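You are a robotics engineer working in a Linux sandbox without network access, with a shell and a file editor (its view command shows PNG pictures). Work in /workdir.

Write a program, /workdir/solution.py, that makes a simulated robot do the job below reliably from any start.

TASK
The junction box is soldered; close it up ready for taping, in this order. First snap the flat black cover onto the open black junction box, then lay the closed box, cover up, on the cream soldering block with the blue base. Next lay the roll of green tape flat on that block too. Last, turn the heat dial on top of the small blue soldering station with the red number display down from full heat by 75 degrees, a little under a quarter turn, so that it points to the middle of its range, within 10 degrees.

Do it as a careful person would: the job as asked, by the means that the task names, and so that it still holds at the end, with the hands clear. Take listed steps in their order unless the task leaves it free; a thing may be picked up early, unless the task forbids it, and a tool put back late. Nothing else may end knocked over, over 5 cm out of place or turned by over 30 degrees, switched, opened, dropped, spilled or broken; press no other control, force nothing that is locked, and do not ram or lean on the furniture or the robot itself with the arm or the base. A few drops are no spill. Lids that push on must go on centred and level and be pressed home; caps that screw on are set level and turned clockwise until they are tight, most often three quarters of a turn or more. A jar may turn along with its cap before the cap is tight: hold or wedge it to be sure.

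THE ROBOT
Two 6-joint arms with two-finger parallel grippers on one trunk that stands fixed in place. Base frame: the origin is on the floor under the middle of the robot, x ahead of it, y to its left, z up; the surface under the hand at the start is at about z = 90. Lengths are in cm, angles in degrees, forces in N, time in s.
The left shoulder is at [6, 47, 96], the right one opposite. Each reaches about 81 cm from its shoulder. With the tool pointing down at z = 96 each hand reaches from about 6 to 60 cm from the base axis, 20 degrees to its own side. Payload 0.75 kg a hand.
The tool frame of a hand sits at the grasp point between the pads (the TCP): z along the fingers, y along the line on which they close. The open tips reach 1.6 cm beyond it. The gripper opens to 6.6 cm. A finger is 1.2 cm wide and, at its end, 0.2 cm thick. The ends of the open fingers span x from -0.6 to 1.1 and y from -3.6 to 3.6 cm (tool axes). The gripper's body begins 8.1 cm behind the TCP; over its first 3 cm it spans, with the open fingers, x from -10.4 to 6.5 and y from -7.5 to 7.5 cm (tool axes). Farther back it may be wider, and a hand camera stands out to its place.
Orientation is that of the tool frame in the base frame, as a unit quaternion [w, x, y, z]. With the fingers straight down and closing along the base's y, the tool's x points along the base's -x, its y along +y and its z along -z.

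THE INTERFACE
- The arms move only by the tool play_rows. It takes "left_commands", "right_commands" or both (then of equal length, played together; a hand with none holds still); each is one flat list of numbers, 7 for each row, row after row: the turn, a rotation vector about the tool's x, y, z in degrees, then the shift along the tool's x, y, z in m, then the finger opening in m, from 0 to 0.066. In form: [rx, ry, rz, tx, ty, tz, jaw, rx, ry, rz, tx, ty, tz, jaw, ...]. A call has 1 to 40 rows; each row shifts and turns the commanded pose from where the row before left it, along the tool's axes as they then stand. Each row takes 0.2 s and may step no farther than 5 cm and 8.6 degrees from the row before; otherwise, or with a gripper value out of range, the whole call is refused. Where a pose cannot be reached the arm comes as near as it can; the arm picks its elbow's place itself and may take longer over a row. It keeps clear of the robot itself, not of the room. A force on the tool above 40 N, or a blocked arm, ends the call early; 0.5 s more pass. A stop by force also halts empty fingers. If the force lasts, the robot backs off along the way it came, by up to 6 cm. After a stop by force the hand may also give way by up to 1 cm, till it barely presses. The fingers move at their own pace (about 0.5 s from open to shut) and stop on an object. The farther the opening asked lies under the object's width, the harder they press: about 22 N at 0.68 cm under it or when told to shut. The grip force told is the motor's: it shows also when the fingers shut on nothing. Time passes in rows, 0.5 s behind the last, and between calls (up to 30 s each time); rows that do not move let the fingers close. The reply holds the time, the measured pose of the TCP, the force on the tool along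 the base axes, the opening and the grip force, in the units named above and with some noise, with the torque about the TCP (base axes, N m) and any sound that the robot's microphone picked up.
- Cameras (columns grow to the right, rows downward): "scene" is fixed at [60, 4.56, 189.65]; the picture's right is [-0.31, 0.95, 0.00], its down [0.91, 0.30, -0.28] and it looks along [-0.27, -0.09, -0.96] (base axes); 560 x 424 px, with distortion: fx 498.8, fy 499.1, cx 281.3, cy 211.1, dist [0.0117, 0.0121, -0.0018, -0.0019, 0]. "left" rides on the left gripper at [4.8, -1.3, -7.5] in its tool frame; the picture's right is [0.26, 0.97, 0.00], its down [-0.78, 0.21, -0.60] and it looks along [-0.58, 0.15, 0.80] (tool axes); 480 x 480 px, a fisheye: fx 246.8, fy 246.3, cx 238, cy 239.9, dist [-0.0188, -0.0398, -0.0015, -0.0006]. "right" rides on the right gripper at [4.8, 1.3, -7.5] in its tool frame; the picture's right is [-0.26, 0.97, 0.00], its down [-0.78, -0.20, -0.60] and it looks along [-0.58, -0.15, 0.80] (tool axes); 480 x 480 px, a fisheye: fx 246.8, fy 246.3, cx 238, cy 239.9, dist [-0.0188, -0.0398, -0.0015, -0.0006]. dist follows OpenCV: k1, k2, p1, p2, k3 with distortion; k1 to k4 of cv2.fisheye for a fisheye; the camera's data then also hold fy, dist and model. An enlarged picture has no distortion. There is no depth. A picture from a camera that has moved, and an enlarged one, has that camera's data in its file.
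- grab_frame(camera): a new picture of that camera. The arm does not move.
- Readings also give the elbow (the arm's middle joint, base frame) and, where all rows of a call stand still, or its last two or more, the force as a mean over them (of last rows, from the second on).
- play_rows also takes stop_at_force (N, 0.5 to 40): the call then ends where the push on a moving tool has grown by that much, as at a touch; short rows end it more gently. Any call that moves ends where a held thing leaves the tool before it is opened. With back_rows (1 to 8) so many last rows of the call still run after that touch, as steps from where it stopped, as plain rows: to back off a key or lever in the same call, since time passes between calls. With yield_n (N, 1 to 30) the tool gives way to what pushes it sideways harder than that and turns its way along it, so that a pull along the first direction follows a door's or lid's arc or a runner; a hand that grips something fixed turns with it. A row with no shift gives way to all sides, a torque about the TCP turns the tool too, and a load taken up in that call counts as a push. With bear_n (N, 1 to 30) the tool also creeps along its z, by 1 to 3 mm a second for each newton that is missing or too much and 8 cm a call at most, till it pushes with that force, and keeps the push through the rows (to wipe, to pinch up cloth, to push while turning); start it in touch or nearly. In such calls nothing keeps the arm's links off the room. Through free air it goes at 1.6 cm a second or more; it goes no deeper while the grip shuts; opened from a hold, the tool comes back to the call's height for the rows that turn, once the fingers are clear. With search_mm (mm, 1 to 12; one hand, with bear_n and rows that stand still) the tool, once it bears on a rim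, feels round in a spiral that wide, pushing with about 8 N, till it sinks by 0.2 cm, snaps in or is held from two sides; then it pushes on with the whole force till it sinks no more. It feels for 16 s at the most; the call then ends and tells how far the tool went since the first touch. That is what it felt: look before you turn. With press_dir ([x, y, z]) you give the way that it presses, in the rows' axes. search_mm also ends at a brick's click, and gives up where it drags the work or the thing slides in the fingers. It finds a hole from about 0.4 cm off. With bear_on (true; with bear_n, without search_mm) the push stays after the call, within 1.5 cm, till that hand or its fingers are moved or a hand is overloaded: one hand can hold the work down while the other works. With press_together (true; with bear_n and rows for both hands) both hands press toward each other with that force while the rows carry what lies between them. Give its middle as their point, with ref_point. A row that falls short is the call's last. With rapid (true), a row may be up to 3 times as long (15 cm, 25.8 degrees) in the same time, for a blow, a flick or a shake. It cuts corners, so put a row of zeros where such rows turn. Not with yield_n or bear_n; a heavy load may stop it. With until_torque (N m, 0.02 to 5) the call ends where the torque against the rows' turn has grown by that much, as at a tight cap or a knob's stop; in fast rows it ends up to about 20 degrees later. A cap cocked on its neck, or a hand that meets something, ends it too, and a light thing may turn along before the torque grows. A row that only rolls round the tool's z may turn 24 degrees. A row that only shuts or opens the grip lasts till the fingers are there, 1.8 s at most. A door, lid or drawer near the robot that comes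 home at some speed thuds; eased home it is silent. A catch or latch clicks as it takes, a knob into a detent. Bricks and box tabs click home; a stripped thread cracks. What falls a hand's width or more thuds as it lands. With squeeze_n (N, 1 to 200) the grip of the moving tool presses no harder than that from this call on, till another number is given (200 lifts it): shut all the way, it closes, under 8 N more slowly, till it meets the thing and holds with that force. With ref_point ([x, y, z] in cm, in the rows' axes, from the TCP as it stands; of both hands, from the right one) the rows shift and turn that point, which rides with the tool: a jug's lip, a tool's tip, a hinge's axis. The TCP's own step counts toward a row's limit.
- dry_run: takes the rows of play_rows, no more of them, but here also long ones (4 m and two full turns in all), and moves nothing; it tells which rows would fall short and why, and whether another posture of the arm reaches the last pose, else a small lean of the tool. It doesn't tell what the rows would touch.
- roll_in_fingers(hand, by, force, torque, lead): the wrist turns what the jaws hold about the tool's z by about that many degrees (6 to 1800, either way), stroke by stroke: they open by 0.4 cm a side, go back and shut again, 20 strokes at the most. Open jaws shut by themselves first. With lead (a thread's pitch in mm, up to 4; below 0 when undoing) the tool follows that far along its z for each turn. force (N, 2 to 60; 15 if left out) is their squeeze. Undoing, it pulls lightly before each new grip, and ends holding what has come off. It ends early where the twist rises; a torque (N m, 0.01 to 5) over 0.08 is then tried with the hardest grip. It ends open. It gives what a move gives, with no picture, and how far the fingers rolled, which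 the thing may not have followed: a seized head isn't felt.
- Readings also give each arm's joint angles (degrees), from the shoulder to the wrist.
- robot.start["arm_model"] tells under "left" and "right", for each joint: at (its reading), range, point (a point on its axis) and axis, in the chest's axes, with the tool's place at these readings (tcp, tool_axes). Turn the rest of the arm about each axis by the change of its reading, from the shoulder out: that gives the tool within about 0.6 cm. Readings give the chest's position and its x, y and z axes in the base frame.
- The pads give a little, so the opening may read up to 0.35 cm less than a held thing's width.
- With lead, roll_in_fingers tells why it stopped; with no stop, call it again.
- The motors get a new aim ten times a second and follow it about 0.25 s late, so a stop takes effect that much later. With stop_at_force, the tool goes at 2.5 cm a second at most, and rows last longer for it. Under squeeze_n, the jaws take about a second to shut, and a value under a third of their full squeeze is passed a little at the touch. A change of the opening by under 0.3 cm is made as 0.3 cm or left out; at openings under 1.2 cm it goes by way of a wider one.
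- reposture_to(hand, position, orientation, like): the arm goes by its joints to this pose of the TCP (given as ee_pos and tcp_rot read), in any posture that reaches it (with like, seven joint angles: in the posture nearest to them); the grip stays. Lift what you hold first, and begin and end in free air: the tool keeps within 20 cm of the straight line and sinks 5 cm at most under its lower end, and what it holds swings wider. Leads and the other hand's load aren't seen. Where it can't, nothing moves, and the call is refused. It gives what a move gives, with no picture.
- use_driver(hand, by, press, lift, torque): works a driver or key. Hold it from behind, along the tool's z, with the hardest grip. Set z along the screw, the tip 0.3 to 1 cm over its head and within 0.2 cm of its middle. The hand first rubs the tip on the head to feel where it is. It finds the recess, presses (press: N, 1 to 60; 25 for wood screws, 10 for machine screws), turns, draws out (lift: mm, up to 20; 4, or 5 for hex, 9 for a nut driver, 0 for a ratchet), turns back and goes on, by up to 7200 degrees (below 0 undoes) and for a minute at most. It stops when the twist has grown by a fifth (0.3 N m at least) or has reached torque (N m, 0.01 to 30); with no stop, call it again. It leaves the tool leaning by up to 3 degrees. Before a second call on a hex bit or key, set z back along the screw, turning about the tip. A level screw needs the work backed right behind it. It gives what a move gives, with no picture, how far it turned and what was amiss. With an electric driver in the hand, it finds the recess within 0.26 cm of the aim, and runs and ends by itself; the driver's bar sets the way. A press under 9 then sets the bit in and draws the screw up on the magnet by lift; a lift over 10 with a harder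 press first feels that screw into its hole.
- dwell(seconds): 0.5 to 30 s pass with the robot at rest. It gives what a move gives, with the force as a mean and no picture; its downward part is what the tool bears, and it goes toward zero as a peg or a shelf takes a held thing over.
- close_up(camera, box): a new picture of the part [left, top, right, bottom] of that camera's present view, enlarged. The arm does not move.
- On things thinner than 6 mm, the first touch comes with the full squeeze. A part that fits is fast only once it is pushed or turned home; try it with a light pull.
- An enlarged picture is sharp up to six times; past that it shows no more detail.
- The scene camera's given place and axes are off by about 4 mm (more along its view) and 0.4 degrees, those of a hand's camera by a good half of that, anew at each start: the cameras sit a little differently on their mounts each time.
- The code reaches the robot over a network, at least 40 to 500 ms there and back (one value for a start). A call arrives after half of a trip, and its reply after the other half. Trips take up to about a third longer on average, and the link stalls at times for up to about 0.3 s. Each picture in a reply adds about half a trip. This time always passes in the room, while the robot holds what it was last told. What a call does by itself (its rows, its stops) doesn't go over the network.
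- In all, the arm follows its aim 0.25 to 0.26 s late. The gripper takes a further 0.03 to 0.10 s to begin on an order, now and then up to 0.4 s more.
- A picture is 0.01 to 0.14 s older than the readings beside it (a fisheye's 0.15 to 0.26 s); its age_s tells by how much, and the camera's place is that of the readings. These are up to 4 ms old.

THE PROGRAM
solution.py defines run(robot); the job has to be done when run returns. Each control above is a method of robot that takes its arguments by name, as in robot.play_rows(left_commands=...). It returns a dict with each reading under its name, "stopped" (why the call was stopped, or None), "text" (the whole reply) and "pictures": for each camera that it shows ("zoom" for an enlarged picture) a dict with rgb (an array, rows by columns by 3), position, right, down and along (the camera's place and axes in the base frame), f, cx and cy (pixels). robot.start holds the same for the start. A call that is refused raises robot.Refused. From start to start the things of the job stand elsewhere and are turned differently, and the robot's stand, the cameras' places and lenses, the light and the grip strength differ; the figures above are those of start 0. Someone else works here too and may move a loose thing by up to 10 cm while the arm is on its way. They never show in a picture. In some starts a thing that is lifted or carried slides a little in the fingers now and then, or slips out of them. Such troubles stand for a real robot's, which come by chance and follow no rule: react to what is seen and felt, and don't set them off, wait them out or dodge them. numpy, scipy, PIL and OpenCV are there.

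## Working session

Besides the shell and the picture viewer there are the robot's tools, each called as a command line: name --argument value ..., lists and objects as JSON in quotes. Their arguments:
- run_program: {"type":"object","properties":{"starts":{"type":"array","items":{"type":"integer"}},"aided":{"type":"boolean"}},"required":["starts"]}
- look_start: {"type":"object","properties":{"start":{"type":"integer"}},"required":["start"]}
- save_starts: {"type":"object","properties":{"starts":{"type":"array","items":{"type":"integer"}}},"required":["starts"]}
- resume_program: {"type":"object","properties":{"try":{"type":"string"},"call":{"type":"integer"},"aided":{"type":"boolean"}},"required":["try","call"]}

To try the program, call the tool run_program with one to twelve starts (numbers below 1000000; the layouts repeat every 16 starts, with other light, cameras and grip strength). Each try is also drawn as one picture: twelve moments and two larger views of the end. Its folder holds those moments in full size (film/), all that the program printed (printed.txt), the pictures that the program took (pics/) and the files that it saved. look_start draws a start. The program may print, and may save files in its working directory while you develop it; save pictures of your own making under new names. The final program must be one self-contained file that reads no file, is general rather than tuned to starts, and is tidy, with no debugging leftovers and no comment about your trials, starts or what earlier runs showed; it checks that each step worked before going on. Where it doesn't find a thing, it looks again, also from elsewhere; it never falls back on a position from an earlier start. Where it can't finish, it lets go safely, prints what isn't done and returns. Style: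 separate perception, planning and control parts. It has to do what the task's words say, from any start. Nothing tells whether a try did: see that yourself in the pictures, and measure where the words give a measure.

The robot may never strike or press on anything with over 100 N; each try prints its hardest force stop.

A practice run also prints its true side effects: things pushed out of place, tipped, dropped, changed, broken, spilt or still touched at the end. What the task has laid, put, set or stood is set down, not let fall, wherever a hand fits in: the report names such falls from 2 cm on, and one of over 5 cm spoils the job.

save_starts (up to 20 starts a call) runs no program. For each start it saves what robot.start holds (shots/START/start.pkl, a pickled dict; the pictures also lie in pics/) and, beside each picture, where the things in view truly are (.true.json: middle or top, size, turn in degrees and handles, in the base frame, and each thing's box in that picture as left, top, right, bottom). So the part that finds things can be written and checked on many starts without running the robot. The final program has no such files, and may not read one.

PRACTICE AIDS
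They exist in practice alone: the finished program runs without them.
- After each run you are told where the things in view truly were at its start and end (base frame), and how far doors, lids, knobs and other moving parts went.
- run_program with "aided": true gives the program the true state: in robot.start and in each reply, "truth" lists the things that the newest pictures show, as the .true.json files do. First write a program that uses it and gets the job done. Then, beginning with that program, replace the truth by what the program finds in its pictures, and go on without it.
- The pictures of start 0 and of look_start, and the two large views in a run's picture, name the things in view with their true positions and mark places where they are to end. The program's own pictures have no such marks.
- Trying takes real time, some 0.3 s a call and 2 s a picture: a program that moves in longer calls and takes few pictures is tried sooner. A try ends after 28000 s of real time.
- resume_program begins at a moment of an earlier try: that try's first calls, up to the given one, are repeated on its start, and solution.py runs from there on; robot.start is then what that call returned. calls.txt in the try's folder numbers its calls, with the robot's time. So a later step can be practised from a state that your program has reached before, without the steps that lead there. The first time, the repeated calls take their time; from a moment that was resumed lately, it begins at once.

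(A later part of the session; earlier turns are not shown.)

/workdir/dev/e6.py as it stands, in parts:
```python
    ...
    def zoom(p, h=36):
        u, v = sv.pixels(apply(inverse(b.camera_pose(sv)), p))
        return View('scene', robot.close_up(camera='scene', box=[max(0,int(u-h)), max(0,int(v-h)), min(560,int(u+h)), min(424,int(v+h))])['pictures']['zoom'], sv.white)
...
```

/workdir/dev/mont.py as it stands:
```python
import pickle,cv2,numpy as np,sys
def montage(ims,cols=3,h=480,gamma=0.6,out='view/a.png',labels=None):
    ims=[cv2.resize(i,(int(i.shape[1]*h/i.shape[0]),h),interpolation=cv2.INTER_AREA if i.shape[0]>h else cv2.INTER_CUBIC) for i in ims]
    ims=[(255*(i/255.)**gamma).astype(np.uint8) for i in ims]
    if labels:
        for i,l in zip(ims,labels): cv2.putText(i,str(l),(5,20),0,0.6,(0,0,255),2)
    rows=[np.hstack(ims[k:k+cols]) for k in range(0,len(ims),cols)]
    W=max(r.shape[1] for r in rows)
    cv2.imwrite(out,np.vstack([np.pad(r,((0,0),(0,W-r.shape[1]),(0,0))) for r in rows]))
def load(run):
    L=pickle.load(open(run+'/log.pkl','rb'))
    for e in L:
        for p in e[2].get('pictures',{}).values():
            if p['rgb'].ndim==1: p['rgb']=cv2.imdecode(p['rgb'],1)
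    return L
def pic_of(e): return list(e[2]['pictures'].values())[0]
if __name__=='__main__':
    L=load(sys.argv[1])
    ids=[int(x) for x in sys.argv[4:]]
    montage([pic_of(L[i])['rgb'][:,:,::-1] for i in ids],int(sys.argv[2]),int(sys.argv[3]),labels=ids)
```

run_program --starts '[2012,2013,2014,2015]'

```text
start 2012: the program ran to its end; ended at 220 s after 142 calls; force stops 0; side effects: none; picture: runs/043_start2012/film.png
truly, at the start (base frame, cm): middle junction box middle [37.5, 6.9, 90.8], turned 106.0 degrees; soldering block top [58.1, 17.2, 92.0], turned -88.0 degrees; insulating tape middle [40.6, 16.8, 90.9], turned 17.0 degrees; soldering heat dial middle [68.0, -15.0, 98.5], turned to 75.0 degrees (shut -75.0, open 75.0); flux dish middle [32.0, 20.0, 91.4], turned -90.0 degrees; middle junction box lid middle [32.0, 4.0, 90.3], turned -90.0 degrees; soldering iron middle [48.8, -8.3, 95.0], turned -90.0 degrees; soldering iron cord middle [40.1, -17.2, 90.8]; soldering iron stand middle [50.8, -8.5, 93.6], turned -90.0 degrees; soldering tip cleaner middle [54.5, -1.5, 92.1], turned -90.0 degrees; soldering block middle [58.1, 17.2, 91.0], turned -88.0 degrees; test button middle [60.5, 37.5, 105.6], slid to -0.0 (shut 0.0, open 0.5); grey bench drawer middle [40.2, 15.0, 73.9], slid to 0.0 (shut 0.0, open 36.0)
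truly, at the end (base frame, cm): middle junction box middle [57.5, 13.5, 92.8], turned 137.0 degrees; soldering block top [58.1, 17.2, 92.0], turned -88.0 degrees; insulating tape middle [56.8, 22.1, 92.9], turned 17.0 degrees; soldering heat dial middle [68.0, -15.0, 98.5], turned to 0.9 degrees (shut -75.0, open 75.0); flux dish middle [32.0, 20.0, 91.4], turned -90.0 degrees; soldering iron cord middle [40.1, -17.2, 90.8]
truly, parts that move: soldering heat dial turns from -75 (shut) to 75 (open) degrees: 75 at the start, 0.7 to 75 on the way, 0.9 at the end; test button slides from 0 (shut) to 5 (open) mm: -0 at the start, -0 to -0 on the way, -0 at the end; grey bench drawer slides from 0 (shut) to 360 (open) mm: 0 at the start, 0 to 0 on the way, 0 at the end; cell tester power switch turns from 8 (shut) to -8 (open) degrees: 8 at the start, 8 to 8 on the way, 8 at the end; cell tester drawer slides from 0 (shut) to 165 (open) mm: 0 at the start, 0 to 0 on the way, 0 at the end; cell tester probe bars slides from 0 (shut) to 16 (open) mm: -0 at the start, -0 to -0 on the way, -0 at the end; air valve lever turns from 0 (shut) to 90 (open) degrees: 90 at the start, 90 to 90 on the way, 90 at the end
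Setback: the box is not where it was

start 2013: the program ran to its end; ended at 209 s after 156 calls; force stops 0; side effects: none; picture: runs/043_start2013/film.png
truly, at the start (base frame, cm): middle junction box middle [40.3, 2.6, 90.8], turned 75.0 degrees; soldering block top [56.9, 19.1, 92.0], turned -74.0 degrees; insulating tape middle [40.8, 21.8, 90.9], turned 77.0 degrees; soldering heat dial middle [68.0, -15.0, 98.5], turned to 75.0 degrees (shut -75.0, open 75.0); flux dish middle [32.0, 20.0, 91.4], turned -90.0 degrees; middle junction box lid middle [32.0, 4.0, 90.3], turned -90.0 degrees; soldering iron middle [48.8, -8.3, 95.0], turned -90.0 degrees; soldering iron cord middle [40.1, -17.2, 90.8]; soldering iron stand middle [50.8, -8.5, 93.6], turned -90.0 degrees; soldering block middle [56.9, 19.1, 91.0], turned -74.0 degrees; soldering tip cleaner middle [54.5, -1.5, 92.1], turned -90.0 degrees; test button middle [60.5, 37.5, 105.6], slid to -0.0 (shut 0.0, open 0.5); grey bench drawer middle [40.2, 15.0, 73.9], slid to 0.0 (shut 0.0, open 36.0); cell tester drawer middle [60.2, 47.5, 93.1], slid to 0.0 (shut 0.0, open 16.5)
truly, at the end (base frame, cm): middle junction box middle [57.2, 15.8, 92.8], turned 152.0 degrees; soldering block top [56.9, 19.1, 92.0], turned -74.0 degrees; insulating tape middle [55.3, 23.9, 92.9], turned 75.0 degrees; soldering heat dial middle [68.0, -15.0, 98.5], turned to -0.9 degrees (shut -75.0, open 75.0); flux dish middle [32.0, 20.0, 91.4], turned -90.0 degrees; soldering iron cord middle [40.1, -17.2, 90.8]
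truly, parts that move: soldering heat dial turns from -75 (shut) to 75 (open) degrees: 75 at the start, -0.9 to 75 on the way, -0.9 at the end; test button slides from 0 (shut) to 5 (open) mm: -0 at the start, -0 to -0 on the way, -0 at the end; grey bench drawer slides from 0 (shut) to 360 (open) mm: 0 at the start, 0 to 0 on the way, 0 at the end; cell tester drawer slides from 0 (shut) to 165 (open) mm: 0 at the start, 0 to 0 on the way, 0 at the end; cell tester power switch turns from 8 (shut) to -8 (open) degrees: 8 at the start, 8 to 8 on the way, 8 at the end; cell tester probe bars slides from 0 (shut) to 16 (open) mm: -0 at the start, -0 to -0 on the way, -0 at the end; air valve lever turns from 0 (shut) to 90 (open) degrees: 90 at the start, 90 to 90 on the way, 90 at the end
Setback: the left arm stopped: stopped in row 6 (left hand): the held thing left the tool; the commanded pose is now the measured one

start 2014: the program ran to its end; ended at 184 s after 131 calls; force stops 0; side effects: none; picture: runs/043_start2014/film.png
truly, at the start (base frame, cm): middle junction box middle [38.7, 5.5, 90.8], turned 169.0 degrees; soldering block top [54.0, 14.0, 92.0], turned -92.0 degrees; insulating tape middle [41.3, 18.9, 90.9], turned 88.0 degrees; soldering heat dial middle [68.0, -15.0, 98.5], turned to 75.0 degrees (shut -75.0, open 75.0); middle junction box lid middle [32.0, 4.0, 90.3], turned -90.0 degrees; soldering iron middle [48.8, -8.3, 95.0], turned -90.0 degrees; flux dish middle [32.0, 20.0, 91.4], turned -90.0 degrees; soldering iron cord middle [40.1, -17.2, 90.8]; soldering iron stand middle [50.8, -8.5, 93.6], turned -90.0 degrees; soldering tip cleaner middle [54.5, -1.5, 92.1], turned -90.0 degrees; soldering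 block middle [54.0, 14.0, 91.0], turned -92.0 degrees; test button middle [60.5, 37.5, 105.6], slid to -0.0 (shut 0.0, open 0.5); cell tester power switch middle [60.5, 43.5, 105.7], turned to 8.0 degrees (shut 8.0, open -8.0); grey bench drawer middle [40.2, 15.0, 73.9], slid to 0.0 (shut 0.0, open 36.0)
truly, at the end (base frame, cm): middle junction box middle [53.1, 10.5, 92.8], turned 133.0 degrees; soldering block top [54.0, 14.0, 92.0], turned -92.0 degrees; insulating tape middle [53.1, 19.0, 92.9], turned 101.0 degrees; soldering heat dial middle [68.0, -15.0, 98.5], turned to 1.3 degrees (shut -75.0, open 75.0); flux dish middle [32.0, 20.0, 91.4], turned -90.0 degrees; soldering iron cord middle [40.1, -17.2, 90.8]; cell tester power switch middle [60.5, 43.5, 105.7], turned to 8.0 degrees (shut 8.0, open -8.0); test button middle [60.5, 37.5, 105.6], slid to -0.0 (shut 0.0, open 0.5)
truly, parts that move: soldering heat dial turns from -75 (shut) to 75 (open) degrees: 75 at the start, 0.8 to 75 on the way, 1.3 at the end; test button slides from 0 (shut) to 5 (open) mm: -0 at the start, -0 to -0 on the way, -0 at the end; cell tester power switch turns from 8 (shut) to -8 (open) degrees: 8 at the start, 8 to 8 on the way, 8 at the end; grey bench drawer slides from 0 (shut) to 360 (open) mm: 0 at the start, 0 to 0 on the way, 0 at the end; cell tester drawer slides from 0 (shut) to 165 (open) mm: 0 at the start, 0 to 0 on the way, 0 at the end; cell tester probe bars slides from 0 (shut) to 16 (open) mm: -0 at the start, -0 to -0 on the way, -0 at the end; air valve lever turns from 0 (shut) to 90 (open) degrees: 90 at the start, 90 to 90 on the way, 90 at the end

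start 2015: the program ran to its end; ended at 219 s after 126 calls; force stops 0; side effects: none; picture: runs/043_start2015/film.png
truly, at the start (base frame, cm): middle junction box middle [41.1, 3.4, 90.8], turned -106.0 degrees; soldering block top [59.3, 18.0, 92.0], turned 75.0 degrees; insulating tape middle [41.0, 16.0, 90.9], turned -90.0 degrees; soldering heat dial middle [68.0, -15.0, 98.5], turned to 75.0 degrees (shut -75.0, open 75.0); flux dish middle [32.0, 20.0, 91.4], turned -90.0 degrees; middle junction box lid middle [32.0, 4.0, 90.3], turned -90.0 degrees; soldering iron middle [48.8, -8.3, 95.0], turned -90.0 degrees; soldering iron cord middle [40.1, -17.2, 90.8]; soldering iron stand middle [50.8, -8.5, 93.6], turned -90.0 degrees; soldering tip cleaner middle [54.5, -1.5, 92.1], turned -90.0 degrees; test button middle [60.5, 37.5, 105.6], slid to -0.0 (shut 0.0, open 0.5); soldering block middle [59.3, 18.0, 91.0], turned 75.0 degrees; cell tester power switch middle [60.5, 43.5, 105.7], turned to 8.0 degrees (shut 8.0, open -8.0); grey bench drawer middle [40.2, 15.0, 73.9], slid to 0.0 (shut 0.0, open 36.0)
truly, at the end (base frame, cm): middle junction box middle [58.5, 13.3, 92.8], turned -59.0 degrees; soldering block top [59.3, 18.0, 92.0], turned 75.0 degrees; insulating tape middle [59.4, 22.1, 92.9], turned -148.0 degrees; soldering heat dial middle [68.0, -15.0, 98.5], turned to 0.8 degrees (shut -75.0, open 75.0); flux dish middle [32.0, 20.0, 91.4], turned -90.0 degrees; soldering iron cord middle [40.1, -17.2, 90.8]; test button middle [60.5, 37.5, 105.6], slid to -0.0 (shut 0.0, open 0.5); cell tester power switch middle [60.5, 43.5, 105.7], turned to 8.0 degrees (shut 8.0, open -8.0)
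truly, parts that move: soldering heat dial turns from -75 (shut) to 75 (open) degrees: 75 at the start, 0.7 to 75 on the way, 0.8 at the end; test button slides from 0 (shut) to 5 (open) mm: -0 at the start, -0 to -0 on the way, -0 at the end; cell tester power switch turns from 8 (shut) to -8 (open) degrees: 8 at the start, 8 to 8 on the way, 8 at the end; grey bench drawer slides from 0 (shut) to 360 (open) mm: 0 at the start, 0 to 0 on the way, 0 at the end; stop button slides from 0 (shut) to 5 (open) mm: -0 at the start, -0 to -0 on the way, -0 at the end; cell tester drawer slides from 0 (shut) to 165 (open) mm: 0 at the start, 0 to 0 on the way, 0 at the end; air valve lever turns from 0 (shut) to 90 (open) degrees: 90 at the start, 90 to 90 on the way, 90 at the end
```

```bash
cd /workdir && ls runs/042_start2002/pics/*.png | xargs -n1 basename | tr '\n' ' ' | sed 's/.png//g'; echo; sed -n 30,33p runs/042_start2002/calls.txt | cut -c1-200; grep -c snap runs/042_start2002/calls.txt
```

```text
000_left 000_right 000_scene 003_left 007_right 008_scene 009_zoom 010_zoom 011_scene 012_zoom 013_zoom 014_scene 015_zoom 018_left 020_left 027_left 032_left 035_left 037_left 038_scene 049_scene 050_zoom 051_zoom 052_scene 053_zoom 054_zoom 055_scene 056_zoom 059_right 061_right 070_right 075_right 077_right 080_right 091_scene 092_zoom 093_zoom 094_zoom 095_scene 096_zoom 097_zoom 099_left 102_left 109_left 112_left 115_left 125_scene 126_zoom 127_zoom 128_zoom 129_scene 130_zoom 131_zoom 133_left 136_left 139_left 142_left 145_left 154_scene 155_zoom 156_zoom 157_zoom 158_scene 159_zoom 160_zoom 161_zoom 162_zoom 164_right 166_right 174_zoom 176_zoom 178_zoom 181_zoom 183_zoom 188_scene 189_zoom 190_zoom 191_zoom 192_scene 193_zoom 194_zoom 195_zoom 
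30 46.8 s grab_frame
31 50.5 s play_rows
32 50.5 s grab_frame
33 50.7 s grab_frame
0
```

```bash
cd /workdir && python3 - <<'EOF'
import sys,glob; sys.path.insert(0,'dev')
from mont import *
runs=sorted(glob.glob('runs/042_*')+glob.glob('runs/043_*'))
montage([cv2.imread(sorted(glob.glob(r+'/pics/*zoom.png'))[-6]) for r in runs],4,270,gamma=0.8,labels=[r[-4:] for r in runs])
montage([cv2.imread(f'runs/042_start2002/pics/{n}.png') for n in ('032_left','035_left','037_left')],3,440,out='view/b.png',labels=[32,35,37])
ims=[];lab=[]
for r in runs:
    if r[-4:] in ('2000','2001','2007','2009','2010','2012','2013'):
        print(r[-4:],' '.join(f.split('/')[-1][:5].replace('_','') for f in sorted(glob.glob(r+'/pics/*.png')) if 'zoom' not in f)[60:230])
EOF
cmp solution.py dev/solution_v2.py && echo same
```

```text
2000 032r 035r 043s 047s 052l 054l 060l 065l 068l 077s 081s 086l 088l 092s 096s 102l 104l 108l 111l 114l 122s 126s 132r 135r 154s 158s
2001 033s 037l 039l 043l 047l 049l 052l 062l 064l 077s 081s 086l 088l 092l 095l 098l 106s 110s 114l 117l 120l 124l 126l 137s 141s 147r 149r 171s 175s
2007 033r 035r 045s 049s 054l 056l 060l 064l 067l 076s 080s 085l 087l 091s 095s 101l 103l 107l 111l 114l 122s 126s 132r 135r 155s 159s
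2009 030l 034l 046s 050s 055l 057l 061l 065l 068l 077s 081s 086l 088l 092s 096s 102l 104l 108l 113l 115l 124s 128s 134r 137r 159s 163s
2010 032r 034r 046s 050s 055r 057r 061r 065r 068r 082s 086s 091l 093l 097s 101s 106l 109l 112l 116l 118l 127s 131s 137r 140r 162s 166s
2012 033s 037l 039l 043l 048l 051l 053l 067s 071s 076l 078l 082l 086l 088l 097s 101s 105l 108l 111l 116l 118l 127s 131s 137r 140r 159s 163s
2013 031l 034l 047s 051s 056l 058l 062l 071s 074s 082s 087l 089l 093l 097l 099l 108s 112s 116l 119l 122l 126l 128l 138s 142s 148r 151r 174s 178s
same
```

View /workdir/view/a.png

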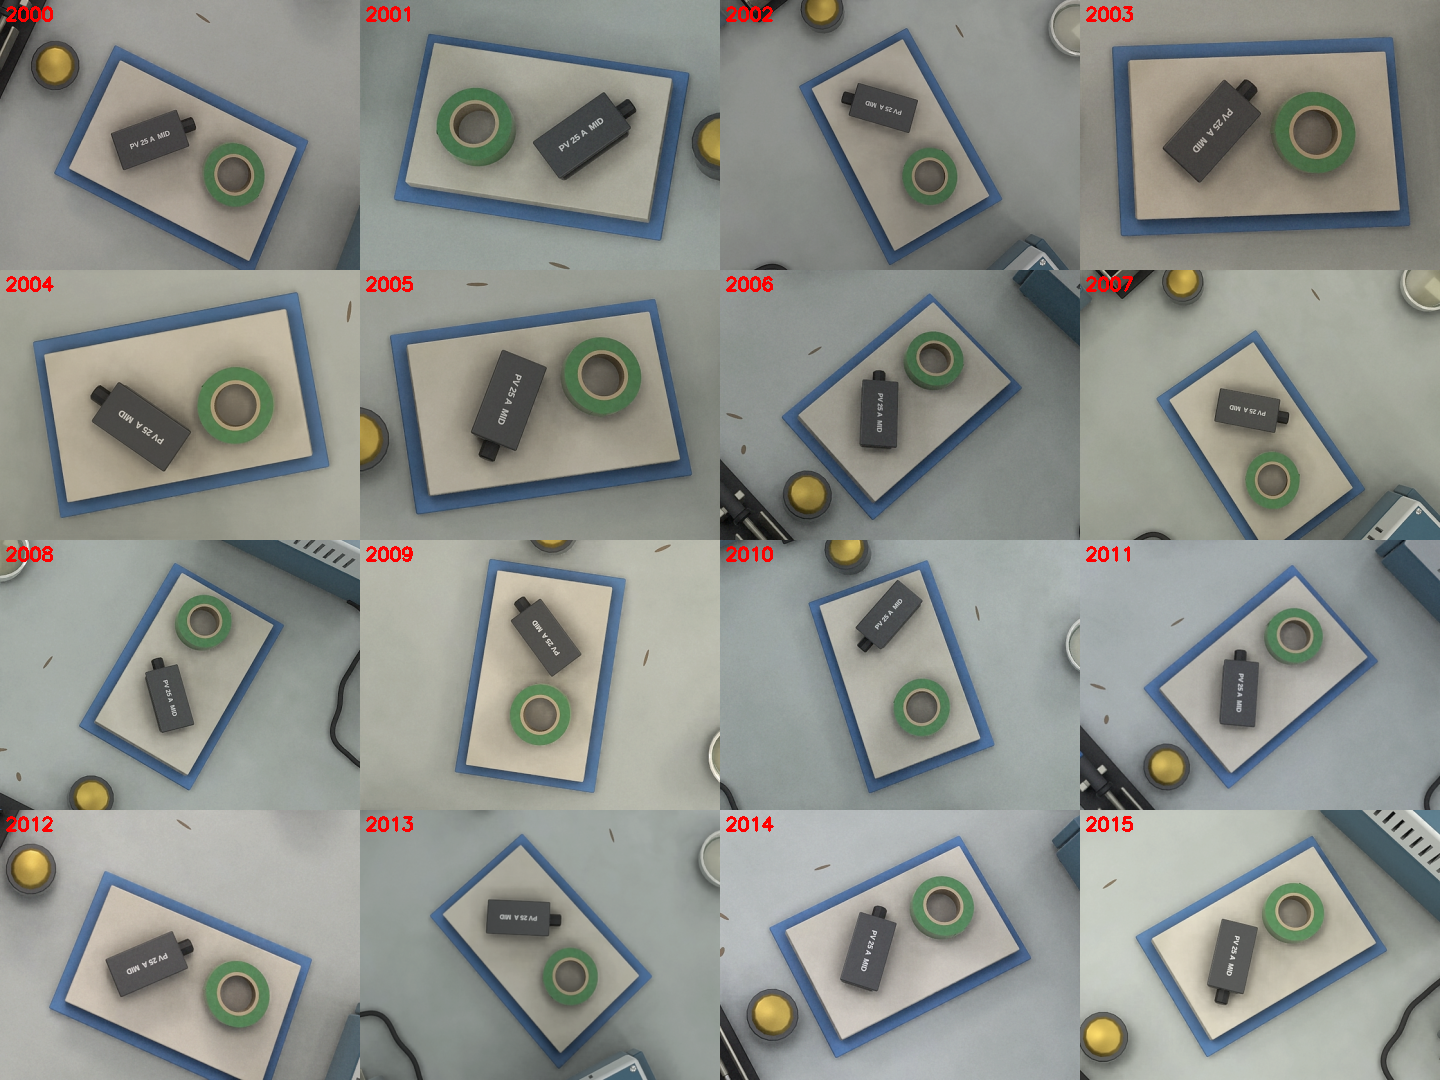

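View /workdir/view/b.png

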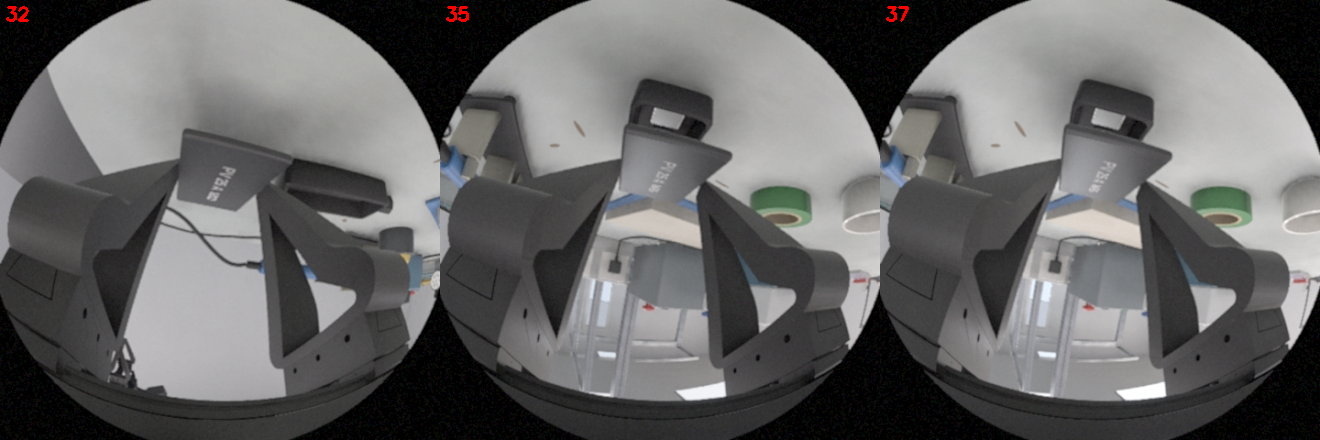

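```bash
cd /workdir && cmp solution.py dev/solution_v2.py && echo identical && python3 -c "import ast;ast.parse(open('solution.py').read());print('parses')" && wc -l solution.py && grep -nE "open\(|pickle|truth|imwrite|\.save\(|np\.load" solution.py; echo "grep rc $?"
```

```text
identical
parses
1659 solution.py
grep rc 1
```

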